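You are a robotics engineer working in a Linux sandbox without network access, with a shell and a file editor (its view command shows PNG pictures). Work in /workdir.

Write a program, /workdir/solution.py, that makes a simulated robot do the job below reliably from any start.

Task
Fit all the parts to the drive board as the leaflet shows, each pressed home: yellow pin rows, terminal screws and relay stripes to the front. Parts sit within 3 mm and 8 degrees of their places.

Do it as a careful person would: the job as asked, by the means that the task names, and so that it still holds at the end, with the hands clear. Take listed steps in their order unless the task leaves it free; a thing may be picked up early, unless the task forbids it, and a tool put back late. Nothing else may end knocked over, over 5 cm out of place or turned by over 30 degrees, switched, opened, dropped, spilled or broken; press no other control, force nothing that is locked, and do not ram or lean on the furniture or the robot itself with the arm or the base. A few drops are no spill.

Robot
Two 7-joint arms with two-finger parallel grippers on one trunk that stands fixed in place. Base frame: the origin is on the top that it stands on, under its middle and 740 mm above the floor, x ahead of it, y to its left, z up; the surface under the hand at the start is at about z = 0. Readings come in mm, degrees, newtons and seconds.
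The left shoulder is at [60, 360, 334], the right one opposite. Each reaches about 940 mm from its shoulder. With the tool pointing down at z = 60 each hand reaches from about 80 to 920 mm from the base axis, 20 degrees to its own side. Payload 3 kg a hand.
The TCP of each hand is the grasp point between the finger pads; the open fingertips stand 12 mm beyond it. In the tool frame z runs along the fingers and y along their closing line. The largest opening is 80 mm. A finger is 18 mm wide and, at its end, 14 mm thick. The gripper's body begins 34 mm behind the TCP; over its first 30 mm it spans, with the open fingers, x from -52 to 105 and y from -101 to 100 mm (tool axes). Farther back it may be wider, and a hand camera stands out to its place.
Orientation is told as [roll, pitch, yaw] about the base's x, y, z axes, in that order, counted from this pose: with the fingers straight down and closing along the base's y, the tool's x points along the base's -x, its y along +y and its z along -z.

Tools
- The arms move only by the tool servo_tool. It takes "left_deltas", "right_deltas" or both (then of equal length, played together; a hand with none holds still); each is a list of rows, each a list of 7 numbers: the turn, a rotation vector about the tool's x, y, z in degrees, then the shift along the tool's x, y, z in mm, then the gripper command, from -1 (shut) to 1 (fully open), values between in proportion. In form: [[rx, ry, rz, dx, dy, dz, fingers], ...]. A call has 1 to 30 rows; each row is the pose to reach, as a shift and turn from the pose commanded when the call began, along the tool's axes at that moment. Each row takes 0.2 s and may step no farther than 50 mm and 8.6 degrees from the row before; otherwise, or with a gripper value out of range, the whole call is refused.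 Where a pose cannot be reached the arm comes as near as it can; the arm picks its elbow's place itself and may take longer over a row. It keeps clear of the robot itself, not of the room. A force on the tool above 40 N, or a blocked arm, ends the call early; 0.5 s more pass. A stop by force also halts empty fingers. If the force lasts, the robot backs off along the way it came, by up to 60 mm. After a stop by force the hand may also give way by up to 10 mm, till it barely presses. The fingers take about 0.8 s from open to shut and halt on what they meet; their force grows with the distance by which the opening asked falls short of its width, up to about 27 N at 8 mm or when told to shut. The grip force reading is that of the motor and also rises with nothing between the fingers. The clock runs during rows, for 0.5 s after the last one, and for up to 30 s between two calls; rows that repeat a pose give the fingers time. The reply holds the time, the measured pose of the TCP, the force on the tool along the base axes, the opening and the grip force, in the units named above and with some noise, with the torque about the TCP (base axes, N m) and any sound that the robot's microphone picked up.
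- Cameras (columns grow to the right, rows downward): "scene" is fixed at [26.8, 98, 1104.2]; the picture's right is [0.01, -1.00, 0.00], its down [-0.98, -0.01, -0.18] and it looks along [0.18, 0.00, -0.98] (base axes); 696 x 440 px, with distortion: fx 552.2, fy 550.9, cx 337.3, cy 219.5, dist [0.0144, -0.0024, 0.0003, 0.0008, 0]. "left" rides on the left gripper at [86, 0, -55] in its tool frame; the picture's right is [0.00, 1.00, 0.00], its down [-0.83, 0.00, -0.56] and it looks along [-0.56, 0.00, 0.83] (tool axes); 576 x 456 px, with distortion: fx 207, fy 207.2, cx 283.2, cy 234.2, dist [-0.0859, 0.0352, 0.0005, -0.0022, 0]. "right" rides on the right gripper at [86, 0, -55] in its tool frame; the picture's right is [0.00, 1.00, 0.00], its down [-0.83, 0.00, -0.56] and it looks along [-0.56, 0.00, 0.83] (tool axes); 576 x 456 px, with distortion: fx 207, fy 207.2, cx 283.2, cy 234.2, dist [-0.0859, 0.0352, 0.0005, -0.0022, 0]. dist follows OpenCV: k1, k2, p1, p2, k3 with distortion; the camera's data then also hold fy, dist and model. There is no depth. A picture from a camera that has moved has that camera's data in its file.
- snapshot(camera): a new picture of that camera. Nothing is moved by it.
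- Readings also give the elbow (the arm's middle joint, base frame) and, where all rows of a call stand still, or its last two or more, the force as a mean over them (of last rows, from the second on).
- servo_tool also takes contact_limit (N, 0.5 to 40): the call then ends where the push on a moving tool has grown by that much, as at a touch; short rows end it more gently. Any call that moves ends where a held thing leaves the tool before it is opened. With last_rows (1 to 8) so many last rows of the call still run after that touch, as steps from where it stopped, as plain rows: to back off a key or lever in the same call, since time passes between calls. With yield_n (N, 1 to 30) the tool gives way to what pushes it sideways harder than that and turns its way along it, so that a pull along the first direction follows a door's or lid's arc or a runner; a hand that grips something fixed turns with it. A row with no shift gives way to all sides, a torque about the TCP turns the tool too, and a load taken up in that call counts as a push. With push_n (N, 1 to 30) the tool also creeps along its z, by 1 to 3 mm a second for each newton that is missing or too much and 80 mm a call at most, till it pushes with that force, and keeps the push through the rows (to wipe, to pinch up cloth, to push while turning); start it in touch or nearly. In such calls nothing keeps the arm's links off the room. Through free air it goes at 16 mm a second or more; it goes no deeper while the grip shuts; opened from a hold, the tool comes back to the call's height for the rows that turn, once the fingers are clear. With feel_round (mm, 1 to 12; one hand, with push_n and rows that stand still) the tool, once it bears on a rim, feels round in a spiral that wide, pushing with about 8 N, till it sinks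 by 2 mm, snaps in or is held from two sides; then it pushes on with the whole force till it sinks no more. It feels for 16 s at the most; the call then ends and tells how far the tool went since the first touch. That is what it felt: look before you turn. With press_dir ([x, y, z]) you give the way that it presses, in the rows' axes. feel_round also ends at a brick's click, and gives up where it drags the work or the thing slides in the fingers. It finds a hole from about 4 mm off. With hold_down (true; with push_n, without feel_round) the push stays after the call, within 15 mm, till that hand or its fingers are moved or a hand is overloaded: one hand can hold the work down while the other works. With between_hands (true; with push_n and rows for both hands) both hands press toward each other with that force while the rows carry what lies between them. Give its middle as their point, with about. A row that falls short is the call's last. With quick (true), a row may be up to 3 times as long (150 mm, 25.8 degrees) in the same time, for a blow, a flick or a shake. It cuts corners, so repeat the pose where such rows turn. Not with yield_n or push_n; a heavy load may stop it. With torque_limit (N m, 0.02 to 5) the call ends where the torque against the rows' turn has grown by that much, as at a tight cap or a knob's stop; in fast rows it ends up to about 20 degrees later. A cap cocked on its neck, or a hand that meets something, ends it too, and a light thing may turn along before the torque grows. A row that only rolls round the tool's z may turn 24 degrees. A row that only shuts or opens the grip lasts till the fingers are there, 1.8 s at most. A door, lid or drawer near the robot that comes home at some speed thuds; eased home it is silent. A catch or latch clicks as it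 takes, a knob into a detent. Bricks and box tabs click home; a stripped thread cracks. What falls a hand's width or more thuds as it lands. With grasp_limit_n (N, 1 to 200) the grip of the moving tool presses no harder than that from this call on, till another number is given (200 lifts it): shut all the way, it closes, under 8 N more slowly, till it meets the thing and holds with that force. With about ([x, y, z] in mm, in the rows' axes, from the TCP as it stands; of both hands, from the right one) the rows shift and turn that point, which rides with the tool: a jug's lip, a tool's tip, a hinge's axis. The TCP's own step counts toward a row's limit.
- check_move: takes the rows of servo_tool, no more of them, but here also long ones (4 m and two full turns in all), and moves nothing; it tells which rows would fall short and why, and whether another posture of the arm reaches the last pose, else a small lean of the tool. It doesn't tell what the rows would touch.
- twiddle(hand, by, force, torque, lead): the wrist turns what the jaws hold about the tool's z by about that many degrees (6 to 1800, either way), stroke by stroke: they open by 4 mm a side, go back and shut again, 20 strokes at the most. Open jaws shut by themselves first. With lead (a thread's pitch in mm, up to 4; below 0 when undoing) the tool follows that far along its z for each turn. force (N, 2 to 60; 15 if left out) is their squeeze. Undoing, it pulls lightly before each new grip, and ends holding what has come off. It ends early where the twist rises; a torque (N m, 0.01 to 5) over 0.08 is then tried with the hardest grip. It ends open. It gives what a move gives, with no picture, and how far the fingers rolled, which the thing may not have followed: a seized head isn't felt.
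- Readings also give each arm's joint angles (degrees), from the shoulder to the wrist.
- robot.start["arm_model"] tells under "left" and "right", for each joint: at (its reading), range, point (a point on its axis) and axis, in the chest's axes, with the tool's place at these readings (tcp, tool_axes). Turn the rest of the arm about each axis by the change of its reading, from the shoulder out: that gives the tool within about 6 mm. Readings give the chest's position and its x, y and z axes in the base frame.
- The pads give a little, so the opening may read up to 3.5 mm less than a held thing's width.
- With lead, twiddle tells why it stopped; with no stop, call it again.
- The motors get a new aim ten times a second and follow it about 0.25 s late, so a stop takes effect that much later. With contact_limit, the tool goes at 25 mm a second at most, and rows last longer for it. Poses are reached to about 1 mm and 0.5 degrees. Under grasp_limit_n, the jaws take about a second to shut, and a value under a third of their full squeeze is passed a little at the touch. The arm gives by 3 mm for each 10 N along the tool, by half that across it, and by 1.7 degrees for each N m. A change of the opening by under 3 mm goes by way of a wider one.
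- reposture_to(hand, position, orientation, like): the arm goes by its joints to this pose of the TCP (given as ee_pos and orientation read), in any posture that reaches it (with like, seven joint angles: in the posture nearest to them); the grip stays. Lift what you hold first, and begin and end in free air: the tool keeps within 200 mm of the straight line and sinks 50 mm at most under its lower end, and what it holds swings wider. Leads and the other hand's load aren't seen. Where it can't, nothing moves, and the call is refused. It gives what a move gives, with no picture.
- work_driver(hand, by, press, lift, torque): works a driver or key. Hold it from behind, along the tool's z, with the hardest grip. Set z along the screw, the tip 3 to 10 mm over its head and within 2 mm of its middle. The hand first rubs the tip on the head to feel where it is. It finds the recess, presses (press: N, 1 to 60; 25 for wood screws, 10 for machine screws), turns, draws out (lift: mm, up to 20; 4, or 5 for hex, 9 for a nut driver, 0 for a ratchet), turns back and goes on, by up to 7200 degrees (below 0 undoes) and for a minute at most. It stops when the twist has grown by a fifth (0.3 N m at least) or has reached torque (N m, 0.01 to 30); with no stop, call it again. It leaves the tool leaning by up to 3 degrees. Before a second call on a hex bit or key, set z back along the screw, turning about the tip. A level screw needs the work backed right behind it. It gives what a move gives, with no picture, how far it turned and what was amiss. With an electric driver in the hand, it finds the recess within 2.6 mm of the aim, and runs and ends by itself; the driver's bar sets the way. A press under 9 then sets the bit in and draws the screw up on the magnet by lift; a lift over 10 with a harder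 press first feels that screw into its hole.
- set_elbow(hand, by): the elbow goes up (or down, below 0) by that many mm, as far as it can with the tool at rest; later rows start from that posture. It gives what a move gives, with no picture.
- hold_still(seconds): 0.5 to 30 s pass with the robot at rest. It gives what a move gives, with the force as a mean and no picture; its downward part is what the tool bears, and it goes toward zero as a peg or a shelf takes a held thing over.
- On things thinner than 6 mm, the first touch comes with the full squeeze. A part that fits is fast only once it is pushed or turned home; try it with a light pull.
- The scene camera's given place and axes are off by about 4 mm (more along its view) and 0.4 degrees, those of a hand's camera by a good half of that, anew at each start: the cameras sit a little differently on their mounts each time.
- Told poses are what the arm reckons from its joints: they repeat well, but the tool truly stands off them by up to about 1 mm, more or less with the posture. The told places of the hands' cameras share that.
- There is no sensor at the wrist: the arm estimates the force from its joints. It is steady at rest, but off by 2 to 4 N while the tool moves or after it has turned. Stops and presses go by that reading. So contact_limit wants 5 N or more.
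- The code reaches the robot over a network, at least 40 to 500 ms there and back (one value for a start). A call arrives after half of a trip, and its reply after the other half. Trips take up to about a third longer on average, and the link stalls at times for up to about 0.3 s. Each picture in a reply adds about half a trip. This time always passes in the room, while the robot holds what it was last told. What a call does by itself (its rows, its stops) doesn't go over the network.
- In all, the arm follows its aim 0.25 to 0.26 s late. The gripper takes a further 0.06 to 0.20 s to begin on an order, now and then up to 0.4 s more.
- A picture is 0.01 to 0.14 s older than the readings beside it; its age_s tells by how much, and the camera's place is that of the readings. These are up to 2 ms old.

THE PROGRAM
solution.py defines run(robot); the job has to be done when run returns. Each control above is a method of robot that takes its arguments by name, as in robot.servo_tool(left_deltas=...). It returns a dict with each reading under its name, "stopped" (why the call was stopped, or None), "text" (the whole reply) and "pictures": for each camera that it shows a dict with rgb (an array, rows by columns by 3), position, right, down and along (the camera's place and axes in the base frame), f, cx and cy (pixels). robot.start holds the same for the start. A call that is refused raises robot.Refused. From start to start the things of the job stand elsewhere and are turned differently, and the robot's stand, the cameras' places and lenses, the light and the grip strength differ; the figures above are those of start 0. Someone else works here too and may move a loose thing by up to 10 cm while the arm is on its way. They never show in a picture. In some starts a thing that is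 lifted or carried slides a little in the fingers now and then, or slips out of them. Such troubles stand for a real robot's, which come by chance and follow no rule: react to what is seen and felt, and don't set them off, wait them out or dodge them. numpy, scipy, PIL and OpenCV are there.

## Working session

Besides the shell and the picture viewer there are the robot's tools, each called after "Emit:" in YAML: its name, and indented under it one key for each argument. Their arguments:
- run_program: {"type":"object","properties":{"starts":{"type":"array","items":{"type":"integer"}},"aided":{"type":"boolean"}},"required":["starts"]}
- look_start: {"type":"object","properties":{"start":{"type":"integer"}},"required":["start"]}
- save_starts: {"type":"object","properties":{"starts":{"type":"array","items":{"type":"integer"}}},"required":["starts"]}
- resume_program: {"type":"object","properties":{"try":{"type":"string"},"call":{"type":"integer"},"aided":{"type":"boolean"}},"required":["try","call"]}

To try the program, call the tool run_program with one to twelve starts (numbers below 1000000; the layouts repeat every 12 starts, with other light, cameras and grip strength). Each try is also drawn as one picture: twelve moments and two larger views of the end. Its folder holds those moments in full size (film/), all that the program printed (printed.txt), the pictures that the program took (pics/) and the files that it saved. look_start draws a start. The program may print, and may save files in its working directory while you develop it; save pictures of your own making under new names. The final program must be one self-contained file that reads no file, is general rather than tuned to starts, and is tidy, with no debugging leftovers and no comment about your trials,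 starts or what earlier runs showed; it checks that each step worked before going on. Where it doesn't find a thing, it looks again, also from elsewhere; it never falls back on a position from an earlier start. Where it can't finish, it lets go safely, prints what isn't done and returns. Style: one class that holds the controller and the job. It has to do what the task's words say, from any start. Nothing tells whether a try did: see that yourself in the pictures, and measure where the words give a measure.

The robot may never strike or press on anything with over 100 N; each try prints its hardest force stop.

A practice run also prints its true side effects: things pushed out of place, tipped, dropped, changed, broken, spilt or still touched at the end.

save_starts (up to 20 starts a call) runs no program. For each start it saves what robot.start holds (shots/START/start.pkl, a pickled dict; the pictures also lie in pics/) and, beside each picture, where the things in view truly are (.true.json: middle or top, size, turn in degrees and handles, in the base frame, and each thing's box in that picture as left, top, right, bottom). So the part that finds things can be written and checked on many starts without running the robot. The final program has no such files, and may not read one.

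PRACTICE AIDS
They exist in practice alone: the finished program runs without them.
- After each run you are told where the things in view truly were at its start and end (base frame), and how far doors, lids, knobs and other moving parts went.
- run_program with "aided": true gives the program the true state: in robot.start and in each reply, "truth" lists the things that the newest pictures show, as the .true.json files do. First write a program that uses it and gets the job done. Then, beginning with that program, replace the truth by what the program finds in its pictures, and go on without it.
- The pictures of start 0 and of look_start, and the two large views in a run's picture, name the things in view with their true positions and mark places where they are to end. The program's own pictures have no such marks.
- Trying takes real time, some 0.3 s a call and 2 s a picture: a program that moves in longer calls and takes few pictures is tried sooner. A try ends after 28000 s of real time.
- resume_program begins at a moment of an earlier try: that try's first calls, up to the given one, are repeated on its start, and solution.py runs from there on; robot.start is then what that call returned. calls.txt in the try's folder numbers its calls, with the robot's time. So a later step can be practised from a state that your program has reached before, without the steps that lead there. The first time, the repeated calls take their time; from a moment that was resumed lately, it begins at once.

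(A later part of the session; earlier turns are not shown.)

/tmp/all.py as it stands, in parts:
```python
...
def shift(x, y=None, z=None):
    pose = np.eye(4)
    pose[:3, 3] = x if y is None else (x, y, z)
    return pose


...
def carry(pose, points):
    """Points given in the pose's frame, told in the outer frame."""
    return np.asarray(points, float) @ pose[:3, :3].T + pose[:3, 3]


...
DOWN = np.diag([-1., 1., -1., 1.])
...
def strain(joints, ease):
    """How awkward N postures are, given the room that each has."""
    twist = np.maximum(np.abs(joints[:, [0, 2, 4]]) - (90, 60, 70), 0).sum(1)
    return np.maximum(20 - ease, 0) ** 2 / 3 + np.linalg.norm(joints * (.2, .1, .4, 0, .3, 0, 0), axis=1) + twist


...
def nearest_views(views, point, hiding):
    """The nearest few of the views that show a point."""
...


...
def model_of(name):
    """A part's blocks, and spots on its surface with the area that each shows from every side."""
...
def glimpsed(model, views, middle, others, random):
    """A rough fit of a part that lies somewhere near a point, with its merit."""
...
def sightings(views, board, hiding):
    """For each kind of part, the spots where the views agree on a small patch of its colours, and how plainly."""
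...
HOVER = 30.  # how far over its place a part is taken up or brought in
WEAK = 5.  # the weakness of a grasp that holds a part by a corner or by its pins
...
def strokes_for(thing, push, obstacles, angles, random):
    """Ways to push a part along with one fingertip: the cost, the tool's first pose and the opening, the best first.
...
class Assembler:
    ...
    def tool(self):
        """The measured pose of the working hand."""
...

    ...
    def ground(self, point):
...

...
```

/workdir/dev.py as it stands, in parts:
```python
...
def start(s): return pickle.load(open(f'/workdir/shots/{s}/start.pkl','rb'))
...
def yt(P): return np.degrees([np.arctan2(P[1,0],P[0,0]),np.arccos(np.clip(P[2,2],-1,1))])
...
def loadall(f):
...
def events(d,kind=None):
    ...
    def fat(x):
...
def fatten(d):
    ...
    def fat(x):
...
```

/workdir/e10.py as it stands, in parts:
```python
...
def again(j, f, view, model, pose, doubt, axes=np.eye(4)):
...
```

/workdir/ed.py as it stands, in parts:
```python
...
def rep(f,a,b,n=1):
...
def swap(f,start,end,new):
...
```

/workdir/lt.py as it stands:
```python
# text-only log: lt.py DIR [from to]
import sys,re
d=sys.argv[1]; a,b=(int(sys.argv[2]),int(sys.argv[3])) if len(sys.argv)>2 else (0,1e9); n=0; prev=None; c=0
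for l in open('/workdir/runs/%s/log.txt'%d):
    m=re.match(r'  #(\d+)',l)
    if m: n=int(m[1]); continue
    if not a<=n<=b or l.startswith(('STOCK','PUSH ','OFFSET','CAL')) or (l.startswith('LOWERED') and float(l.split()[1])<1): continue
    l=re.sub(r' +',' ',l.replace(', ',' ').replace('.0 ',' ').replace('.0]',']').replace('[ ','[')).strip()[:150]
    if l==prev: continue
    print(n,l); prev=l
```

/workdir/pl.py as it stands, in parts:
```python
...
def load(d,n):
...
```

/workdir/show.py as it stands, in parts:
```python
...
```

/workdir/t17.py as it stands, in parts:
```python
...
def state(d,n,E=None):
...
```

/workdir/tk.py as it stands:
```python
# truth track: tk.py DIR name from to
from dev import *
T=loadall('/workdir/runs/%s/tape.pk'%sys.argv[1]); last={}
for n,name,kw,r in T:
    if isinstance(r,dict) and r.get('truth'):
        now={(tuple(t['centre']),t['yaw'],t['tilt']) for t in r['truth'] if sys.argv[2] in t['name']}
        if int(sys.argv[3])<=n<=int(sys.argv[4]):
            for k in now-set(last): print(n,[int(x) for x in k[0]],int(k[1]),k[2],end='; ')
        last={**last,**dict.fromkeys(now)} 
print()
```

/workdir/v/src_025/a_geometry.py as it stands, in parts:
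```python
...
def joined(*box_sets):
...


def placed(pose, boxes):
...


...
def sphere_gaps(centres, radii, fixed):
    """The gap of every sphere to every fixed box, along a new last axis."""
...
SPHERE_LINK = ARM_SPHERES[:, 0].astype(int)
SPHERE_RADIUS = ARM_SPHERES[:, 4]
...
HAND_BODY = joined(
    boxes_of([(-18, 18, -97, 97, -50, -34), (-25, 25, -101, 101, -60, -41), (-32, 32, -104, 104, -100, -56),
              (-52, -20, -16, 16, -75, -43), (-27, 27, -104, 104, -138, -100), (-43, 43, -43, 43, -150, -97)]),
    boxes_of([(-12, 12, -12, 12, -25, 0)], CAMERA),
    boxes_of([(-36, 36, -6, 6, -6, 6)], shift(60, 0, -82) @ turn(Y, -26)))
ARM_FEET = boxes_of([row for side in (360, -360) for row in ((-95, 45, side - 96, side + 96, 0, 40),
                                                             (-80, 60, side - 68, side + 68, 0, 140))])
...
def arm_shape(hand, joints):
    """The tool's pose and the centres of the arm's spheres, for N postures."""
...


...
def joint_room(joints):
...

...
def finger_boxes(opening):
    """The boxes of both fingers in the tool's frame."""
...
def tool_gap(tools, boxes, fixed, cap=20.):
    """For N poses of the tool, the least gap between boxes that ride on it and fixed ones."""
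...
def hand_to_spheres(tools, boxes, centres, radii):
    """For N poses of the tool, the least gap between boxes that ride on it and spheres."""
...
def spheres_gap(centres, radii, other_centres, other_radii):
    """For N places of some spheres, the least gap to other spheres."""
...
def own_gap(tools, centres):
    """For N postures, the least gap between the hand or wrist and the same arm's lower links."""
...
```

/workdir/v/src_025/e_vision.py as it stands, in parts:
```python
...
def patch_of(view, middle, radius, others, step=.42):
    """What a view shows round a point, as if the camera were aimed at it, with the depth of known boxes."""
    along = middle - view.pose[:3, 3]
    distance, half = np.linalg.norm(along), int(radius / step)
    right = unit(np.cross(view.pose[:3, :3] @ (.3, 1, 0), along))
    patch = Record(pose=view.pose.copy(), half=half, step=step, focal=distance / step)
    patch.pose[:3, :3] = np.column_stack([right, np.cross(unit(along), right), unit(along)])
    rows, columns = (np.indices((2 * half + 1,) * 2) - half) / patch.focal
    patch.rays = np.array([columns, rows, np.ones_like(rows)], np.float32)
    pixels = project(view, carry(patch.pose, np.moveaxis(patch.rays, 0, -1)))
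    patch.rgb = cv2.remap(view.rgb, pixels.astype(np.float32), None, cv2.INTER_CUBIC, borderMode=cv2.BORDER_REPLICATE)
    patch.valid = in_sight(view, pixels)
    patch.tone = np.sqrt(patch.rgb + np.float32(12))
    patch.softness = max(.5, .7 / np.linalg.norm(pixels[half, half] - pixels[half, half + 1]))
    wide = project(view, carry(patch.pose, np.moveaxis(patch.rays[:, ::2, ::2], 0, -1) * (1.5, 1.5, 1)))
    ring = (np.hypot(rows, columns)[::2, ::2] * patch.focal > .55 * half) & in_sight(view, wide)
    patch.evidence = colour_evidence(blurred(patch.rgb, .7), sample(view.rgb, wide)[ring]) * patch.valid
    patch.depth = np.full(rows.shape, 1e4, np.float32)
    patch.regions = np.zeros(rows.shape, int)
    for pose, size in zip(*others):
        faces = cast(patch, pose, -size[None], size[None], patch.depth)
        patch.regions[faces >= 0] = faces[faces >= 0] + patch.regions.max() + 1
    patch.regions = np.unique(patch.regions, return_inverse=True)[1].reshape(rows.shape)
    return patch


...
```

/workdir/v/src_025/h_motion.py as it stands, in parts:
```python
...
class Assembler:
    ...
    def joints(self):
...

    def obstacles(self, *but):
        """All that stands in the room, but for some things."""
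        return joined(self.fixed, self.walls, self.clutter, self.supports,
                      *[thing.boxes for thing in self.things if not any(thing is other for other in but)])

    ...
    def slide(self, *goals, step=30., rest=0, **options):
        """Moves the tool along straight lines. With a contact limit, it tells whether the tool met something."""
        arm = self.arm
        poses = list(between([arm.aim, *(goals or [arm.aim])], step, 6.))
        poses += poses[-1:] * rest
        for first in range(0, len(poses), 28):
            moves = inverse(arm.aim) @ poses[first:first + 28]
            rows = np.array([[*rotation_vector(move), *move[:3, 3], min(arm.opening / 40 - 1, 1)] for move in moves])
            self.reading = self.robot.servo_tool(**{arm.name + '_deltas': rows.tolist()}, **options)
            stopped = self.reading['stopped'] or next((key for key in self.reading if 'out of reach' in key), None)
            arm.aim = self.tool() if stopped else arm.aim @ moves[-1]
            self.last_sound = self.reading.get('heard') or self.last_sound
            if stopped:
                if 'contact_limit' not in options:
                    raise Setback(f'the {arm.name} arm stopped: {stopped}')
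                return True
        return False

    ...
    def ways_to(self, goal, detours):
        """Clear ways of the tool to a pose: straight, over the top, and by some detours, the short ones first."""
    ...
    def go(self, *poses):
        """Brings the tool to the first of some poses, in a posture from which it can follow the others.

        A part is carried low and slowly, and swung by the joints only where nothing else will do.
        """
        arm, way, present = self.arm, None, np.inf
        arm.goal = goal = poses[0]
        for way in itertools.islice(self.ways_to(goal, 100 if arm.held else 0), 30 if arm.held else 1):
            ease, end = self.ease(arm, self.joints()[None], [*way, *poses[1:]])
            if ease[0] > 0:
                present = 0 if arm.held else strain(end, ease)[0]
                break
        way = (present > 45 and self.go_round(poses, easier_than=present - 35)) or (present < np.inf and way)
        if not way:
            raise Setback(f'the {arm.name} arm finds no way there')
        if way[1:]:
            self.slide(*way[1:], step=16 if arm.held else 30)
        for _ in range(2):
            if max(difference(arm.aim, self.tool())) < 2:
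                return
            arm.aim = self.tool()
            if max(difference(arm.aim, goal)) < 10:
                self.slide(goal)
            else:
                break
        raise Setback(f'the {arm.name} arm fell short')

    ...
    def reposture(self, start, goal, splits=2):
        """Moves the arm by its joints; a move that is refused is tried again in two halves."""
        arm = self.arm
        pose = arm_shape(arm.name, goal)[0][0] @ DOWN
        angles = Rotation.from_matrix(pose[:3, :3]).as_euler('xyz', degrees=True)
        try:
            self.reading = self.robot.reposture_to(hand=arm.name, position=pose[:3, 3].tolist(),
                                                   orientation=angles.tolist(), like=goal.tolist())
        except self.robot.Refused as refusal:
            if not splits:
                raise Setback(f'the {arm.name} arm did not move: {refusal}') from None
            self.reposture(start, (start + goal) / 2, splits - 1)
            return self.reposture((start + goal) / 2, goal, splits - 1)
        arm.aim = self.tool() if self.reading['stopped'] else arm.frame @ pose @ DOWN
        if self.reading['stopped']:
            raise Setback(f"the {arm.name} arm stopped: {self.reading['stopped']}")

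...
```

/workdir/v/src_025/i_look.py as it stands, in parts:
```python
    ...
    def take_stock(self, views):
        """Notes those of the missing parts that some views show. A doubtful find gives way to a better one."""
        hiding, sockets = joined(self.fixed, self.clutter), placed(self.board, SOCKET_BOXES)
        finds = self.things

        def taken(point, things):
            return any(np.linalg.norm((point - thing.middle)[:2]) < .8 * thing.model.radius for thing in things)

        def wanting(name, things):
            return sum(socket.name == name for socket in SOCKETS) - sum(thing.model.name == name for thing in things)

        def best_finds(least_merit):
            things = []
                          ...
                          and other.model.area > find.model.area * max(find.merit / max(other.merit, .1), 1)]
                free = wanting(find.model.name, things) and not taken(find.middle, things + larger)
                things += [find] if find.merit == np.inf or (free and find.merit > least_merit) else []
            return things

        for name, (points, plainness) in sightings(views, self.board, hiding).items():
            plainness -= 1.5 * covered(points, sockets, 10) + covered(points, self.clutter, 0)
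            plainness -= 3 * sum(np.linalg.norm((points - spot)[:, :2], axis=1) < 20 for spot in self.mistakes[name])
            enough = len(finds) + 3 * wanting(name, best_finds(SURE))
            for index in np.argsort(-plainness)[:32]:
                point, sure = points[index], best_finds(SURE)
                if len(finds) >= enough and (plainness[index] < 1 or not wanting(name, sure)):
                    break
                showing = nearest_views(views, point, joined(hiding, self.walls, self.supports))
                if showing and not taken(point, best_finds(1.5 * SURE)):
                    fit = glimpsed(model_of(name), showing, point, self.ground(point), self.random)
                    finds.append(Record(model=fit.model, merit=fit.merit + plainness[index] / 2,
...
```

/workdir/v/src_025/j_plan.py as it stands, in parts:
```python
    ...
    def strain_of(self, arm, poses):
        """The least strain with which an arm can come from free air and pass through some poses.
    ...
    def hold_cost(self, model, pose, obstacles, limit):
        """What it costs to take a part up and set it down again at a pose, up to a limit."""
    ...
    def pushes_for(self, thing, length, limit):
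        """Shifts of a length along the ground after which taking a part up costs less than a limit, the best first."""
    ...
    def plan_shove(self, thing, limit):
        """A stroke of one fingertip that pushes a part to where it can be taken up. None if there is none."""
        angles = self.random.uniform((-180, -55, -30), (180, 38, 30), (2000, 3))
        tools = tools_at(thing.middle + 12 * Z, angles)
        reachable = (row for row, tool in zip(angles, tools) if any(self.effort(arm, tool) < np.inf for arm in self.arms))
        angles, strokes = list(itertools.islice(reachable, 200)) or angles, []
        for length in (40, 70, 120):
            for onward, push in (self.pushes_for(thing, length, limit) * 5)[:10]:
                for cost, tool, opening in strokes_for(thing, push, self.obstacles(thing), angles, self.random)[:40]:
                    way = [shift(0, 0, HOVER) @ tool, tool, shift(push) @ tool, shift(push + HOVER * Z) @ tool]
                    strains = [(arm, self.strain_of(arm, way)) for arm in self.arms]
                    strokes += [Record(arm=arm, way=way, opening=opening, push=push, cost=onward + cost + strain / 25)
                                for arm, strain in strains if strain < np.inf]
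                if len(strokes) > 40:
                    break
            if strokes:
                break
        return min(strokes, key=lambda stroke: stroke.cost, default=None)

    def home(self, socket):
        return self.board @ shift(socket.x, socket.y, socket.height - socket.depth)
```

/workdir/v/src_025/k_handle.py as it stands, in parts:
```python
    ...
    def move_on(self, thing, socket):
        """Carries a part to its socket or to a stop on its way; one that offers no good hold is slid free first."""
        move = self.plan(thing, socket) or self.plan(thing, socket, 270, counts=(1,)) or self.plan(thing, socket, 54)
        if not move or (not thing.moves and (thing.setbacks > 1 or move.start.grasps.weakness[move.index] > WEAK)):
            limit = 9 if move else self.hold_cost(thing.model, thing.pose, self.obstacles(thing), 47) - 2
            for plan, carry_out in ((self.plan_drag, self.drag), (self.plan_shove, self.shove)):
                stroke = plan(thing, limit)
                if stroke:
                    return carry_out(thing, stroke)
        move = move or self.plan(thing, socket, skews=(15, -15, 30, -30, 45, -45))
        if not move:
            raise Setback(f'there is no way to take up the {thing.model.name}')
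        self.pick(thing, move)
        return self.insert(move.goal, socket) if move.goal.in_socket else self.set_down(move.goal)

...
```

```bash
cd /workdir; python3 tk.py 025_start155 gyro 0 520; python3 lt.py 025_start155 210 480 | cut -c1-170; cat > b.py <<'E'
from dev import *
R=[]
for d in sum((rundirs(n) for n in (20,21,22,25)),[]):
    for e in events(d,'again'):
        if e.held and e.truth:
            m=model_of(e.model['model']) if isinstance(e.model,dict) else e.model; c=carry(e.pose,m.middle); T=[t for t in e.truth if t['name']==m.name]
            if not T: continue
            t=min(T,key=lambda t:np.linalg.norm(c-t['centre'])); s=t['centre']-c; f=np.array(t['centre'])-e.fit.middle
            R.append(np.linalg.norm(s))
            if R[-1]>3.3 or e.fit.edges+e.fit.colour<.6: print(d[-12:],e.n,m.name[:10],s.round(),(e.tool[:3,:3].T@s).round(),'left %.1f e%.1f c%.1f tilt %d/%d'%(np.linalg.norm(f),e.fit.edges,e.fit.colour,yt(e.fit.pose)[1],t['tilt']))
print(len(R),np.percentile(R,[50,90,95]))
E
sed -n 68,85p dev.py; timeout 500 python3 b.py
```

```text
17 [139, 478, 5] 131 0; 239 [143, 446, 5] 104 0; 286 [143, 446, 5] 104 1; 287 [143, 446, 35] 104 1; 288 [152, 433, 54] 97 1; 291 [144, 447, 35] 104 1; 293 [143, 448, 5] 104 0; 316 [143, 448, 35] 104 0; 317 [150, 433, 82] 104 0; 319 [143, 448, 34] 104 0; 452 [142, 448, 34] 104 1; 453 [376, 488, 53] 122 34; 454 [377, 488, 53] 122 34; 455 [376, 488, 23] 122 34; 456 [380, 490, 19] 122 0; 475 [380, 490, 19] 121 0; 476 [380, 490, 49] 121 0; 477 [380, 490, 79] 121 0; 478 [423, 318, 135] 43 16; 479 [458, 333, 128] -1 14; 481 [440, 338, 104] -24 13; 482 [399, 328, 83] -45 11; 483 [278, 247, 99] -90 0; 484 [279, 247, 60] -90 0; 486 [278, 248, 39] -90 0; 487 [278, 248, 37] -90 0; 488 [278, 248, 34] -90 0; 489 [278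, 248, 32] -90 0; 490 [278, 248, 30] -90 0; 491 [278, 248, 29] -90 1; 492 [278, 248, 29] -90 0; 
222 FIT white radio module e1.6 c1.7 r0.65 a0 rest [277.9 197.8 29.9] [-90.1 0. ] TRUE [278 198 30] -90 1
222 FILLED white radio module
222 FILL purple gyro module -8 -42
222 NUDGE purple gyro module [139.1 478.1 5.5] left [10.4 -38.6 0. ] c23.6 o25 t38
248 FIT purple gyro module e2 c1.3 r0.78 a0 rest [143.8 446.5 5.4] [103.4 0. ] TRUE [143 446 5] 104 0
248 PLAN left x c22.4 w4.8 width 21 G [-0. -2.7 20.8] [55 3.3 s77]>[55 3.6 s12] @[152 88 0] t0
257 SETBACK the left arm fell short
276 FIT purple gyro module e2.1 c1.4 r0.68 a0 rest [143.7 446.5 5.2] [103.7 0. ] TRUE [143 446 5] 104 0
276 PLAN left x c26 w4.2 width 21 G [-0. -5.5 20.3] [55 3.7 s229]>[55 2.2 s22] @[272 16 14] t0
283 AGAIN d [0.1 -0. 0.1] r [0.6 -0. -0.5] e1.3 c1.1 [143.5 446.4 5.2] [104.5 0. ] TRUE [143 446 5] 104 0
288 SETBACK the left arm stopped: left hand out of reach approached as far as the arm can
290 AGAIN held d [-0. 0.2 -0. ] r [0. -0. -0.] e1.5 c1 [143.6 446.8 35.2] [103.6 0.4] TRUE [144 447 35] 104 1
304 FIT purple gyro module e2.1 c1.4 r0.69 a0 rest [143.3 448.2 5.4] [103.4 0.5] TRUE [143 448 5] 104 0
304 PLAN left x c26.4 w4.2 width 21 G [-0. -5.5 20.3] [55 3.3 s225]>[55 3.4 s33] @[152 88 0] t0
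311 AGAIN d [0.1 -0.2 0.1] r [0.7 0. -0.5] e1.3 c1.1 [143.2 448. 5.4] [104.2 0.5] TRUE [143 448 5] 104 0
317 SETBACK the left arm stopped: left hand out of reach approached as far as the arm can
319 AGAIN held d [-0.2 0. -0.2] r [0. -0. -0.] e1.5 c0.9 [142.9 448.3 34.4] [103.5 0.5] TRUE [143 448 34] 104 0
330 SETBACK no camera can get a view
367 SETBACK no purple gyro module is to be seen
367 UNFILLED purple gyro module
367 FILL purple gyro module -8 -42
399 SETBACK no camera can get a view
420 FIT purple gyro module e1.7 c1.4 r0.76 a0 rest [142.8 447.8 5.1] [103.5 0. ] TRUE [143 448 5] 104 0
420 PLAN left x c27.8 w4.8 width 21 G [-0. -2.7 20.8] [55 3.4 s227]>[55 3.2 s16] @[264 504 14] t0
428 SETBACK the left arm stopped: left hand out of reach approached as far as the arm can
439 FIT purple gyro module e2.5 c1.4 r0.78 a0 rest [142.6 448. 5.2] [103.3 0. ] TRUE [143 448 5] 104 0
439 PLAN left x c30.2 w4.2 width 21 G [-0. -5.5 20.3] [55 3.7 s378]>[20 0.3 s6] @[379 490 19] t35
447 AGAIN d [-0. -0.1 -0. ] r [0.3 -0. -0.2] e1.5 c1.1 [142.7 447.9 5.2] [103.6 0. ] TRUE [143 448 5] 104 0
453 AGAIN held d [0. -0. 0.] r [0. 0.1 -0. ] e0.7 c0.7 [376.4 487.8 52.7] [121.4 34.6] TRUE [377 488 53] 122 34
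462 FIT purple gyro module e1.5 c1.2 r0.75 a0 rest [379.8 489.5 19.5] [121.3 0. ] TRUE [380 490 19] 122 0
462 PLAN left y c6.7 w1.7 width 17.8 G [-0.2 0. 19.1] [-5 0 s44]>[-5 0.4 s112] SOCKET
472 AGAIN d [-0.1 -0.1 0. ] r [-0. -0. -0.3] e0.7 c1.2 [379.8 489.7 19.5] [121.6 0. ] TRUE [380 490 19] 122 0
def loadall(f):
    out=[]; f=open(f,'rb')
    while True:
        try: out.append(pickle.load(f))
        except Exception: return out
def events(d,kind=None):
    "events of a run folder, views restored"
    st=pickle.load(open(d+'/tape.pk','rb'))[3]
    lens={h:lens_of(dict(st['pictures'][h],rgb=np.zeros((456,576,3)))) for h in HANDS}
    files=picfiles(d)
    def fat(x):
        if isinstance(x,dict) and 'view' in x: return Record(number=x['view'],hand=x['hand'],pose=x['pose'],told=x['told'],clear=cv2.imdecode(x['clear'],0),lens=lens[x['hand']],rgb=np.ascontiguousarray(cv2.imread(files.get(x['view'],d+'/pics/000_%s.png'%x['hand']))[...,::-1]))
        if isinstance(x,dict) and 'model' in x: return model_of(x['model'])
        if isinstance(x,Record): return Record(**{k:fat(v) for k,v in vars(x).items()})
        if isinstance(x,(list,tuple)): return type(x)(fat(v) for v in x)
        return x
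    return [fat(e) for e in loadall(d+'/events.pk') if kind is None or e.kind==kind]
def wire(v,B,k=2,im=None,col=(255,0,255)):
020_start110 327 red driver [1. 0. 0.] [ 1. -0. -0.] left 1.0 e0.4 c-0.1 tilt 1/0
020_start114 556 red driver [ 0. -1.  1.] [ 0. -0. -1.] left 0.8 e0.5 c0.0 tilt 0/0
020_start115 423 red driver [0. 0. 0.] [-0.  0. -0.] left 0.3 e0.3 c-0.1 tilt 0/1
021_start123 375 blue proce [-1.  1.  4.] [-0. -1. -4.] left 4.4 e0.5 c-0.9 tilt 1/9
021_start124 256 white radi [-0.  0.  0.] [-0.  0.  0.] left 0.3 e0.9 c-0.4 tilt 78/80
021_start127 582 red driver [ 0.  0. -1.] [-1.  0.  1.] left 1.2 e0.3 c0.2 tilt 1/1
022_start137 243 purple gyr [ 4. -4.  1.] [-3. -1. -5.] left 2.6 e0.4 c0.3 tilt 1/4
022_start137 927 black rela [  0.  -1. -18.] [-0. -1. 18.] left 16.5 e-0.0 c1.0 tilt 0/2
022_start140 603 red driver [-1.  2. -0.] [ 2. -0.  2.] left 4.9 e0.2 c-0.5 tilt 104/98
025_start146 382 red driver [ 1. -0.  0.] [ 1.  0. -0.] left 0.8 e0.8 c-0.3 tilt 1/0
025_start147 911 black rela [ -0.   1. -15.] [-0. -1. 15.] left 12.0 e-0.1 c0.6 tilt 4/0
025_start150 454 red driver [-0. -0. -4.] [-0. -0.  4.] left 2.6 e1.1 c0.9 tilt 0/1
025_start150 941 green term [ 37. -64. -33.] [80. -8. -8.] left 79.5 e0.4 c-1.1 tilt 1/92
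025_start151 286 purple gyr [ 3.  1. -1.] [ 3. -1.  1.] left 3.0 e2.1 c0.0 tilt 1/1
025_start151 522 red driver [ 0. -1.  0.] [-0.  0. -1.] left 0.6 e0.5 c-0.0 tilt 0/0
615 [0.84 1.66 1.97]
```

```bash
cd /workdir; python3 tk.py 022_start137 relay 915 930; grep -E "#(25[4-7]|28[0-2]|28[6-8]|31[5-7]|42[5-8]) " runs/025_start155/log.txt | cut -c1-175; grep -E "#(12[89]|130) " runs/025_start144/log.txt | cut -c1-400; grep -n "JOINT_LOW" src/a_geometry.py | head -3; cat t14.py; sed -n '/^def sightings/,$p' src/f_room.py
```

```text
924 [336, -46, 34] 86 2; 925 [329, 165, 53] -67 2; 926 [327, 197, 53] -90 2; 927 [328, 197, 53] -90 2; 928 [328, 198, 45] -90 1; 929 [328, 198, 44] -90 1; 930 [328, 198, 40] -90 2; 
  #254 repos l 0 [192.7, 447.8, 89.1] [0.0, 54.9, 13.4] [-22, 6, -2, 162, -9, 66, -3] dq 1.0 F [0.7, -0.1, -0.7] w 32.0 0.1  t 557.6 1059 260 
  #255 servo l 2 [148.0, 446.9, 52.3] [0.0, 55.1, 13.4] [-23, 12, -5, 167, -14, 55, -1] dq 0.0 F [0.3, 0.0, -0.8] w 32.0 0.1  t 558.6 1060 260 
  #256 servo l 1 [148.4, 446.9, 52.6] [0.1, 55.0, 13.4] [-23, 12, -5, 167, -14, 55, -1] dq 0.0 F [0.1, -0.2, -0.4] w 32.0 0.0  t 559.4 1060 260 
  #257 servo l 1 [148.4, 446.9, 52.6] [0.1, 55.0, 13.4] [-23, 12, -5, 167, -14, 55, -1] dq 0.0 F [0.1, -0.6, -0.5] w 32.0 0.1  t 560.3 1060 260 
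  #280 repos l 0 [430.5, 384.4, 154.3] [-24.6, 1.5, 48.1] [4, -11, -7, 165, 62, 19, -12] dq 1.0 F [4.0, 1.7, -0.5] w 32.0 0.0  t 612.1 1139 280 
  #281 repos l 0 [338.5, 387.1, 94.4] [-13.4, 24.0, 25.8] [-3, -2, -10, 163, 27, 43, -8] dq 2.0 F [1.7, 1.6, -1.2] w 32.0 0.1  t 613.7 1140 280 
  #282 repos l 0 [194.7, 447.7, 88.2] [-0.1, 54.9, 13.5] [-8, 7, -16, 162, -7, 66, -4] dq 1.0 F [-1.0, -0.4, -0.8] w 32.0 0.0  t 615.4 1141 280 
  #286 servo l 1 [149.2, 447.4, 20.4] [0.0, 55.0, 13.6] [-10, 21, -15, 165, -8, 48, -6] dq 0.0 F [-0.8, -1.1, 1.7] w 20.0 36.7  t 620.9 1144 280 
  #287 servo l 6 [149.2, 447.8, 49.9] [0.0, 55.0, 13.6] [-10, 13, -17, 167, -10, 54, -5] dq 0.0 F [-0.5, -1.7, -0.7] w 20.0 37.0  t 622.7 1145 280 
  #288 servo l 28 [157.7, 433.3, 69.5] [-0.5, 55.1, 6.8] [-6, 8, -15, 168, -11, 59, -4] dq 51.0 F [-1.2, -0.5, 0.3] w 20.0 36.2  t 624.3 1147 280 
  #315 servo l 1 [148.7, 449.0, 20.9] [0.4, 54.5, 13.7] [-24, 20, -5, 165, -15, 49, 0] dq 0.0 F [0.1, -0.9, 0.3] w 19.8 37.1  t 679.9 1240 300 
  #316 servo l 5 [148.8, 448.9, 50.9] [0.4, 54.5, 13.7] [-24, 12, -5, 167, -15, 55, -1] dq 0.0 F [0.0, -1.1, -1.0] w 19.8 36.9  t 681.5 1242 300 
  #317 servo l 28 [155.1, 434.5, 98.6] [0.3, 54.5, 13.7] [-22, -1, -3, 170, -10, 65, -2] dq 61.0 F [-0.7, -0.8, -0.4] w 19.8 36.8  t 683.3 1245 300 
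  #425 repos l 0 [399.9, 435.8, 124.8] [-28.3, -4.2, 14.1] [-30, -5, 11, 161, 56, 36, -56] dq 5.0 F [5.3, -1.2, 0.7] w 32.0 0.1  t 972.6 1810 479 
  #426 repos l 0 [357.8, 428.8, 122.4] [-20.6, 12.8, -1.9] [-24, -5, 5, 160, 21, 47, -36] dq 4.0 F [4.5, -2.1, -0.4] w 32.0 0.0  t 974.3 1810 479 
  #427 repos l 0 [191.4, 449.1, 88.9] [0.1, 54.8, 13.6] [-26, 6, 2, 163, -10, 66, -2] dq 3.0 F [1.6, -0.2, 2.1] w 32.0 0.0  t 975.9 1811 479 
  #428 servo l 2 [148.1, 448.8, 52.6] [0.0, 55.1, 13.5] [-24, 12, -5, 167, -14, 56, -2] dq 4.0 F [1.2, -1.0, 1.2] w 32.0 0.1  t 976.9 1811 479 
  #128 repos r 0 [337.8, 386.0, 112.1] [14.8, 2.9, -1.8] [46, 60, 34, 71, -29, 44, 82] dq 2.0 F [-2.1, 0.5, 1.2] w 0.0 21.5  t 262.0 401 88 
  #129 repos r 0 [215.4, 355.3, 92.8] [-19.5, -36.3, -140.4] [58, 71, 23, 46, 13, 86, -146] dq 2.0 F [-4.1, 1.1, -0.2] w 0.0 21.7  t 268.2 403 88 
  #130 servo r 2 [181.2, 355.2, 65.4] [-19.5, -36.3, -140.5] [59, 70, 24, 53, 14, 79, -146] dq 1.0 F [-4.5, 1.5, -0.2] w 0.0 21.2  t 269.3 404 88 
201:JOINT_LOW = np.array([-164., -99., -164., 6., -164., -33., -209.])
251:        last_joint = np.arange(JOINT_LOW[6] + 2, JOINT_HIGH[6], 3.)
278:    joints = (joints[np.isfinite(joints).all(1)] - JOINT_LOW) % 360 + JOINT_LOW
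# offline take_stock test: t14.py RUN [starts]
from t12 import *
import dev
from t17 import state
def job(d):
    L=startno(d)%12; fat=fatten(d); e=fat(next(e for e in loadall(d+'/events.pk') if e.kind in('survey','stock')))
    j=world(L) if e.kind=='survey' else state(d,e.n); j.things=[]; V=e.near if e.kind=='survey' else e.views; t0=time.time(); j.take_stock(V); o=[]; dt=time.time()-t0
    hid=joined(j.fixed,j.clutter); S=sightings(V,j.board,hid)
    for t in j.things:
        u=min((u for u in TR[L] if u['name']==t.model.name),key=lambda u:np.linalg.norm(t.middle-u['centre'])); dd=np.linalg.norm(t.middle-u['centre'])
        if dd>8: o.append('   off %s %s %.1f %s'%(t.model.name,t.middle.round(),t.merit,u['centre']))
    for u in TR[L]:
        if u['name'] in LOOKS and not any(t.model.name==u['name'] and np.linalg.norm(t.middle-u['centre'])<20 for t in j.things):
            P,pl=S[u['name']]; k=np.linalg.norm((P-u['centre'])[:,:2],axis=1).argmin(); sh=nearest_views(V,P[k],joined(hid,j.walls,j.supports)); f=sh and glimpsed(model_of(u['name']),sh,P[k],j.ground(P[k]),j.random)
            o.append('   miss %s %s sight %s pl %.1f rank %d views %d %s'%(u['name'],u['centre'],P[k].round(),pl[k],(pl>pl[k]).sum(),len(sh),f and (f.middle.round(),round(f.merit,1),round(f.edges,1),round(f.colour,1))))
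    print('\n'.join(['L%d %d %.0fs %s'%(L,len(j.things),dt,np.sort([t.merit for t in j.things])[:4].round(1))]+o),flush=True)
Pool(2).map(job,[d for d in rundirs(int(sys.argv[1])) if len(sys.argv)<3 or str(startno(d)%12) in sys.argv[2:]],1)
def sightings(views, board, hiding):
    """For each kind of part, the spots where the views agree on a small patch of its colours, and how plainly."""
    step, heights = 2.5, np.array([3, 10, 17, 24, 31])
    cells = plane(shift(board[0, 3] + 20, board[1, 3] - 60, 0), 320, 500, step)
    totals = np.full((len(heights), *cells.shape[:2], len(COLOURS)), -.04, np.float32)
    weights = np.full_like(totals[..., :1], .02)
    for view in views:
        view, away = masked(view, hiding), cells - view.pose[:3, 3]
        evidence = np.dstack(colour_evidence(blurred(view.rgb, .6), view.rgb[view.clear > 0]))
        for total, weight, height in zip(totals, weights, heights):
            pixels = project(view, cells + height * Z)
            near = (in_sight(view, pixels) * (1e5 / dot(away, away)) ** 2)[..., None].astype(np.float32)
            total += near * sample(evidence, pixels)
            weight += near
    layers = np.array([blurred(layer, 1.1) for layer in totals / weights])
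    best, found = layers.max(0), {}
    ends = [(turn(Z, angle)[:2, 0] * 32 / step).round().astype(int) for angle in range(0, 180, 30)]
    lines = np.max([np.minimum(np.roll(best, end, (0, 1)), np.roll(best, -end, (0, 1))) for end in ends], 0)
    for name in LOOKS:
        first, second = model_of(name).colours[:2]
        plainness = np.minimum((best - lines)[..., first], 1 + cv2.dilate((best - lines)[..., second], disc(22, step)))
        plainness = blurred(plainness, model_of(name).radius / 4 / step)
        peaks = (plainness == cv2.dilate(plainness, disc(30, step))) & (plainness > .6)
        found[name] = cells[peaks] + heights[layers[:, peaks, first].argmax(0), None] * Z, plainness[peaks]
    ends = carry(board, np.array(list(itertools.product((-133, 133), range(-77, 78, 22), [0]))))
    points, plainness = found['black relay']  # it doesn't stand out on the dark ends of the board's base plate
    return {**found, 'black relay': (np.r_[points, ends], np.r_[plainness, np.full(len(ends), 1.5)])}
```

```bash
cd /workdir; cat > b.py <<'E'
from dev import *
from t17 import state
j=None
for d in sum((rundirs(n) for n in (20,21,22,25)),[]):
    T=loadall(d+'/tape.pk'); low=[]
    for n,name,kw,r in T:
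        if name=='servo_tool' and isinstance(r,dict):
            h='left' if 'left_deltas' in kw else 'right'; o='right' if h=='left' else 'left'
            q=np.array(r[h+'_joint angles'])[None]; tools,centres=arm_shape(h,q); ot,oc=(a[0] for a in arm_shape(o,np.array(r[o+'_joint angles'])))
            links=centres[:, SPHERE_LINK >= 1], SPHERE_RADIUS[SPHERE_LINK >= 1]; body=joined(placed(ot,HAND_BODY),ARM_FEET)
            m=np.array([sphere_gaps(*links, body).min((1, 2)), tool_gap(tools, HAND_BODY, body, 60) + 12, spheres_gap(*links, oc, SPHERE_RADIUS), own_gap(tools, centres), hand_to_spheres(tools, HAND_BODY, oc, SPHERE_RADIUS),tool_gap(tools,finger_boxes(round(r[h+'_grip_width'])),body,90),joint_room(q).min(1)])[:,0]
            if any('out of reach' in k for k in r): print(d[-12:],n,h[0],m.round(),[ (k,v) for k,v in r.items() if 'out of reach' in k][0][1][:110])
            else: low.append(m)
    low=np.array(low); j=low if j is None else np.r_[j,low]
print(np.sort(j,0)[[0,3,10,30,100,300]].round())
E
timeout 500 python3 b.py; grep -n "def own_gap" -A10 src/a_geometry.py; grep -n "^ARM_FEET" -B3 -A8 src/a_geometry.py
```

```text
020_start114 1000 l [126.  49. 283.  39. 350.  41.   3.] row 3 (row 3: the arm would meet the robot's body; short by 6.0 mm and 0.0 degrees)
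025_start144 130 r [132.  72.  56. 130.  51.  90.  29.] row 2 (row 2: the arm would meet the robot's body; short by 6.0 mm and 0.0 degrees)
025_start146 143 r [132.  72.  57. 132.  42.  90.  42.] row 1 (row 1: the arm would meet the robot's body; short by 3.0 mm and 0.0 degrees)
025_start155 288 l [132.  72. 447.  46. 606.  83.   6.] row 4 (row 4: the arm would meet the robot's body; short by 13.0 mm and 5.0 degrees)
025_start155 317 l [134.  72. 452.  42. 604.  79.   4.] row 5 (row 5: the arm would meet the robot's body; short by 14.0 mm and 0.0 degrees)
025_start155 428 l [134.  72. 453.  47. 629.  75.   7.] row 2 (row 2: the arm would meet the robot's body; short by 4.0 mm and 0.0 degrees)
[[46. 38. 34. 34. 36. 23. -1.]
 [48. 40. 35. 35. 40. 26. -0.]
 [53. 46. 38. 36. 41. 32.  0.]
 [60. 50. 39. 39. 45. 44.  1.]
 [82. 60. 43. 43. 49. 64.  2.]
 [97. 71. 50. 49. 54. 86.  4.]]
334:def own_gap(tools, centres):
335-    """For N postures, the least gap between the hand or wrist and the same arm's lower links."""
336-    number = np.arange(len(SPHERE_LINK)) - np.argmax(SPHERE_LINK == 4)
337-    lower, wrist = SPHERE_LINK <= 1, number >= 3
338-    near = lower | ((number >= 0) & (number < 4))
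339-    return np.minimum(spheres_gap(centres[:, lower], SPHERE_RADIUS[lower], centres[:, wrist], SPHERE_RADIUS[wrist] - 5),
340-                      hand_to_spheres(tools, HAND_BODY, centres[:, near], SPHERE_RADIUS[near]))
341-
342-
343-def strain(joints, ease):
344-    """How awkward N postures are, given the room that each has."""
218-              (-52, -20, -16, 16, -75, -43), (-27, 27, -104, 104, -138, -100), (-43, 43, -43, 43, -150, -97)]),
219-    boxes_of([(-12, 12, -12, 12, -25, 0)], CAMERA),
220-    boxes_of([(-36, 36, -6, 6, -6, 6)], shift(60, 0, -82) @ turn(Y, -26)))
221:ARM_FEET = boxes_of([row for side in (360, -360) for row in ((-95, 45, side - 96, side + 96, 0, 40),
222-                                                             (-80, 60, side - 68, side + 68, 0, 140))])
223-TRUNK = joined(boxes_of([(-125, 73, -27, 27, 76, 106), (-50, 50, -50, 50, 0, 30), (-45, 45, -38, 38, 0, 76)]),
224-               boxes_of([(-19, 19, -19, 19, 0, 1200)], shift(0, 0, 100) @ turn(Y, -14)))
225-FIXED_PARTS = joined(TRUNK, ARM_FEET, *[boxes_of([(0, 70, -96, 96, 0, 16), (0, 102, -72, 72, 0, 20),
226-                                                  (0, 126, -40, 40, 0, 100)], shift(0, side, 0)) for side in (360, -360)])
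227-
228-
229-def link_poses(joints):
```

```bash
cd /workdir; cat > a.py <<'E'
from t12 import *
from t17 import state
d='/workdir/runs/025_start146'; fat=fatten(d); E=loadall(d+'/events.pk'); name='red driver module'; c=np.array([274,168,31.])
for e in [e for e in E if e.kind=='stock' and 431<e.n<1420]:
    j=state(d,e.n,E); V=fat(e).views; hid=joined(j.fixed,j.clutter); P,pl=sightings(V,j.board,hid)[name]
    k=np.linalg.norm((P-c)[:,:2],axis=1).argmin(); sh=nearest_views(V,P[k],joined(hid,j.walls,j.supports)); f=sh and glimpsed(model_of(name),sh,P[k],j.ground(P[k]),j.random)
    print(e.n,len(V),P[k].round(),'pl %.1f rank %d/%d'%(pl[k],(pl>pl[k]).sum(),len(P)),len(sh),f and (f.middle.round(),round(f.merit,1),round(f.edges,1),round(f.colour,1)),[(t.middle.round(),round(t.merit,1)) for t in j.things if t.model.name==name])
E
timeout 500 python3 a.py
```

```text
446 4 [274. 168.  31.] pl 1.1 rank 4/12 4 (array([274., 168.,  31.]), 1.7, 2.1, 0.8) [(array([327., 224.,  35.]), inf), (array([336., 522.,   9.]), 1.5)]
581 14 [274. 168.  31.] pl 1.1 rank 4/17 4 (array([274., 169.,  32.]), 1.5, 2.0, 0.7) [(array([327., 224.,  35.]), inf), (array([327., 184.,  35.]), inf)]
620 15 [274. 168.  31.] pl 1.0 rank 4/10 4 (array([274., 169.,  31.]), 1.5, 2.1, 0.6) [(array([327., 224.,  35.]), inf), (array([327., 184.,  35.]), inf)]
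650 13 [277. 168.  31.] pl 1.0 rank 5/17 4 (array([274., 169.,  31.]), 1.3, 1.9, 0.6) [(array([327., 224.,  35.]), inf), (array([327., 184.,  35.]), inf)]
688 14 [277. 160.  24.] pl 0.8 rank 5/10 4 (array([274., 169.,  32.]), 2.0, 2.8, 0.7) [(array([327., 224.,  35.]), inf), (array([327., 184.,  35.]), inf)]
746 4 [274. 178.  31.] pl 1.0 rank 4/14 3 (array([274., 169.,  32.]), 1.7, 2.8, 0.6) [(array([327., 224.,  35.]), inf), (array([327., 184.,  35.]), inf)]
768 4 [277. 170.  31.] pl 1.2 rank 5/14 2 (array([273., 168.,  32.]), 2.8, 3.9, 1.1) [(array([327., 224.,  35.]), inf), (array([327., 184.,  35.]), inf), (array([273., 168.,  32.]), 3.4)]
802 15 [277. 168.  31.] pl 0.9 rank 6/15 4 (array([274., 169.,  31.]), 2.0, 2.8, 0.8) [(array([327., 224.,  35.]), inf), (array([327., 184.,  35.]), inf), (array([273., 168.,  32.]), 3.4)]
879 4 [274. 170.  31.] pl 1.7 rank 2/13 2 (array([273., 170.,  30.]), 1.5, 2.0, 0.6) [(array([327., 224.,  35.]), inf), (array([327., 184.,  35.]), inf), (array([273., 168.,  32.]), 3.4)]
1211 4 [282. 155.  24.] pl 0.6 rank 15/17 2 (array([274., 170.,  31.]), 1.4, 1.8, 0.6) [(array([327., 224.,  35.]), inf), (array([327., 184.,  35.]), inf), (array([273., 168.,  32.]), 3.4)]
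1245 14 [277. 165.  24.] pl 0.9 rank 3/9 4 (array([274., 169.,  31.]), 1.5, 2.1, 0.6) [(array([327., 224.,  35.]), inf), (array([327., 184.,  35.]), inf), (array([273., 168.,  32.]), 3.4)]
1281 15 [274. 163.  31.] pl 0.9 rank 3/12 4 (array([274., 168.,  32.]), 1.8, 2.2, 0.8) [(array([327., 224.,  35.]), inf), (array([327., 184.,  35.]), inf), (array([273., 168.,  32.]), 3.4)]
```

```bash
cd /workdir; sed -n 196,217p src/a_geometry.py; grep -n "def hand_to_spheres" -A6 src/a_geometry.py; cat > b.py <<'E'
from dev import *
low=[]
number = np.arange(len(SPHERE_LINK)) - np.argmax(SPHERE_LINK == 4)
for d in sum((rundirs(n) for n in (20,21,22,25)),[]):
    T=loadall(d+'/tape.pk')
    for n,name,kw,r in T:
        if name=='servo_tool' and isinstance(r,dict):
            h='left' if 'left_deltas' in kw else 'right'; o='right' if h=='left' else 'left'
            q=np.array(r[h+'_joint angles'])[None]; tools,centres=arm_shape(h,q); ot,oc=arm_shape(o,np.array(r[o+'_joint angles']))
            F=finger_boxes(round(r[h+'_grip_width'])); S=[SPHERE_LINK==0,SPHERE_LINK==1,(number>=0)&(number<4)]
            m=np.array([hand_to_spheres(tools,B,centres[:,s],SPHERE_RADIUS[s]) for B in (HAND_BODY,F) for s in S]+[spheres_gap(centres[:,SPHERE_LINK<=1],SPHERE_RADIUS[SPHERE_LINK<=1],centres[:,number>=3],SPHERE_RADIUS[number>=3]-5)]+[hand_to_spheres(tools,B,oc,SPHERE_RADIUS) for B in (HAND_BODY,F)])[:,0]
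            if any('out of reach' in k for k in r): print(d[-12:],n,h[0],m.round())
            else: low.append(m)
print(np.sort(low,0)[[0,3,10,30,100,300]].round())
E
timeout 500 python3 b.py
```

```text
TOOL_LENGTH = 207.
LINK_STEPS = np.array([shift(a, 0, 0) @ turn(X, twist) @ shift(0, 0, d) for a, d, twist in LINKS])
TOOL_STEP = shift(0, 0, TOOL_LENGTH) @ turn(Z, 180)
JOINT_SIGN = np.array([1., 1., 1., -1., 1., -1., 1.])
JOINT_ZERO = np.array([0., 0., 0., 0., 0., 180., 0.])
JOINT_LOW = np.array([-164., -99., -164., 6., -164., -33., -209.])
JOINT_HIGH = np.array([164., 99., 164., 174., 164., 179., 119.])
ARM_SPHERES = np.array([  # link, centre, radius
    (0, 0, 0, -300, 74), (0, 0, 0, -240, 64), (0, 0, 0, -180, 59), (0, 0, 0, -130, 59), (0, 0, -30, -75, 58),
    (0, 0, -75, 0, 62), (0, 0, -25, 0, 59),
    (1, 0, 0, 25, 59), (1, 0, 0, 75, 62), (1, 0, -75, 30, 58), (1, 0, -130, 0, 59), (1, 0, -175, 0, 59),
    (2, 0, 0, -100, 59), (2, 0, 0, -60, 57), (2, 42, 28, -30, 57), (2, 82, 64, 0, 61), (2, 82, 20, 0, 59),
    (3, 0, 0, 20, 59), (3, 0, 0, 64, 61), (3, -42, 30, 28, 57), (3, -82, 60, 0, 57), (3, -82, 100, 0, 59),
    (4, 0, 0, -235, 59), (4, 0, 20, -195, 54), (4, 0, 55, -150, 46), (4, 0, 72, -105, 44), (4, 0, 80, -60, 46),
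    (4, 0, 80, 0, 56), (4, 0, 45, 0, 52),
    (5, 0, 0, 0, 52), (5, 45, 10, 0, 52), (5, 88, 40, 0, 53), (5, 88, -12, 0, 52), (6, 0, 0, 62, 48)], float)
SPHERE_LINK = ARM_SPHERES[:, 0].astype(int)
SPHERE_RADIUS = ARM_SPHERES[:, 4]
FINGER_END = 12.
CAMERA = np.array([[0, -.827, -.562, 85.7], [1, 0, 0, 0], [0, -.562, .827, -54.6], [0, 0, 0, 1]])
HAND_BODY = joined(
    boxes_of([(-18, 18, -97, 97, -50, -34), (-25, 25, -101, 101, -60, -41), (-32, 32, -104, 104, -100, -56),
321:def hand_to_spheres(tools, boxes, centres, radii):
322-    """For N poses of the tool, the least gap between boxes that ride on it and spheres."""
323-    in_tool = (centres - tools[:, None, :3, 3]) @ tools[:, :3, :3]
324-    return sphere_gaps(in_tool, radii, boxes).min((1, 2))
325-
326-
327-def spheres_gap(centres, radii, other_centres, other_radii):
020_start114 1000 l [ 42. 102. 143.  42. 207. 253.  39. 350. 466.]
025_start144 130 r [571. 502. 130. 632. 572. 227. 367.  51.  32.]
025_start146 143 r [464. 463. 132. 552. 571. 249. 325.  42.  42.]
025_start155 288 l [ 46. 125. 132.  31. 215. 240. 121. 606. 672.]
025_start155 317 l [ 42.  99. 130.  34. 188. 236. 107. 604. 667.]
025_start155 428 l [ 47. 137. 133.  26. 228. 242. 117. 629. 688.]
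[[ 35.  34.  57.  23. 145. 151.  34.  36.  38.]
 [ 38.  37.  71.  25. 147. 158.  35.  40.  42.]
 [ 39.  41.  74.  26. 159. 178.  37.  41.  45.]
 [ 41.  57.  81.  28. 168. 188.  41.  45.  49.]
 [ 46.  87.  89.  63. 196. 200.  49.  49.  57.]
 [ 51. 114.  98.  89. 219. 212.  57.  54.  81.]]
```

```bash
cd /workdir; python3 - <<'E'
from ed import *
rep('src/e_vision.py',"patch.softness = max(.5, .7 / np.linalg.norm(pixels[half, half] - pixels[half, half + 1]))","patch.softness = .7 / np.clip(np.linalg.norm(pixels[half, half] - pixels[half, half + 1]), .1, 1.4)")
# listening
rep('src/h_motion.py',"""            self.last_sound = self.reading.get('heard') or self.last_sound
""","""            self.listen()
""")
rep('src/h_motion.py',"""        arm.aim = self.tool() if self.reading['stopped'] else arm.frame @ pose @ DOWN
""","""        arm.aim = self.tool() if self.reading['stopped'] else arm.frame @ pose @ DOWN
        self.listen()
""")
rep('src/h_motion.py',"""    def obstacles(self, *but):""",'''    def listen(self):
        """Notes the latest sound. A pop tells that a part has left its socket, so all have to be looked at again."""
        sound = self.reading.get('heard') or ''
        self.last_sound = sound or self.last_sound
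        for thing in self.things:
            thing.examined = thing.examined and 'pop' not in sound

    def obstacles(self, *but):''')
swap('src/h_motion.py',"        arm, way, present = self.arm, None, np.inf\n","        way = (present > 45","""        arm, way, present, to_beat = self.arm, None, np.inf, 0
        arm.goal = goal = poses[0]
        for option in itertools.islice(self.ways_to(goal, 100 if arm.held else 0), 30 if arm.held else 1):
            ease, end = self.ease(arm, self.joints()[None], [*option, *poses[1:]])
            if ease[0] > to_beat:
                way, present, to_beat = option, 0 if arm.held else strain(end, ease)[0], ease[0] + 3
            if to_beat > 11:
                break
""")
rep('src/i_look.py',"        finds = self.things\n","        finds, tries = self.things, 10 if self.things else 3\n")
rep('src/i_look.py',"len(finds) + 3 * wanting(","len(finds) + tries * wanting(")
swap('src/j_plan.py',"        angles, strokes = list(itertools.islice(reachable","    def home(","""        angles, strokes = list(itertools.islice(reachable, 200)) or angles, []
        for length in (40, 70, 120):
            enough = len(strokes) + 40
            for onward, push in (self.pushes_for(thing, length, limit) * 5)[:10]:
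                for cost, tool, opening in strokes_for(thing, push, self.obstacles(thing), angles, self.random)[:40]:
                    way = [shift(0, 0, HOVER) @ tool, tool, shift(push) @ tool, shift(push + HOVER * Z) @ tool]
                    costs = [(arm, onward + cost + (self.strain_of(arm, way) + length) / 25) for arm in self.arms]
                    strokes += [Record(arm=arm, way=way, opening=opening, push=push, cost=cost)
                                for arm, cost in costs if cost < np.inf]
                if len(strokes) > enough:
                    break
            if any(stroke.cost < 18 for stroke in strokes):
                break
        return min(strokes, key=lambda stroke: stroke.cost, default=None)

""")
swap('src/k_handle.py',"        if not move or (not thing.moves and","            for plan, carry_out","""        weak = move and not thing.moves and move.start.grasps.weakness[move.index] > WEAK
        if weak or not move or thing.setbacks > thing.moves + 1:
            limit = max(self.hold_cost(thing.model, thing.pose, self.obstacles(thing), 47) - 2, 9 if move else 0)
""")
E
cat > a.py <<'E'
from pl import *
from multiprocessing import Pool
def f(a):
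    d,n=a
    j,t,s=load(d,n+1); t0=time.time(); j.random=np.random.default_rng(n)
    h=j.hold_cost(t.model,t.pose,j.obstacles(t),47)
    k=j.plan_shove(t,max(9,h-2)); o=''
    if k:
        o='%s %s c%.1f hold %.1f'%(k.arm.name,k.push.round(),k.cost,j.hold_cost(t.model,shift(k.push)@t.pose,j.obstacles(t),47))
    print(d,n,t.model.name[:10],t.middle.round(),'hold %.1f'%h,o,'%.0fs'%(time.time()-t0),flush=True)
if __name__=='__main__':
    A=[('025_start155',222),('025_start155',304),('022_start132',125),('022_start139',997),('022_start140',540),('021_start131',194),('021_start125',233),('021_start123',287)]
    Pool(2).map(f,A,1)
E
timeout 575 python3 a.py
```

```text
025_start155 222 purple gyr [139. 478.   5.] hold 47.0 left [ 20. -35.   0.] c26.9 hold 9.6 103s
025_start155 304 purple gyr [143. 448.   5.] hold 13.0  120s
022_start132 125 white radi [194. 424.   5.] hold 47.0 right [ -0. -70.   0.] c37.5 hold 20.8 84s
022_start140 540 red driver [382. 742.  -0.] hold 47.0 left [120.   0.   0.] c35.5 hold 14.2 34s
022_start139 997 orange ter [416. 294.   9.] hold 47.0 right [-35. -61.   0.] c27.1 hold 10.4 133s
021_start131 194 white radi [145. 521.   6.] hold 47.0 left [ 28. -28.   0.] c19.9 hold 6.7 117s
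021_start125 233 purple gyr [131. 468.   6.] hold 47.0  122s
021_start123 287 blue proce [320. 485.  12.] hold 47.0  59s
```

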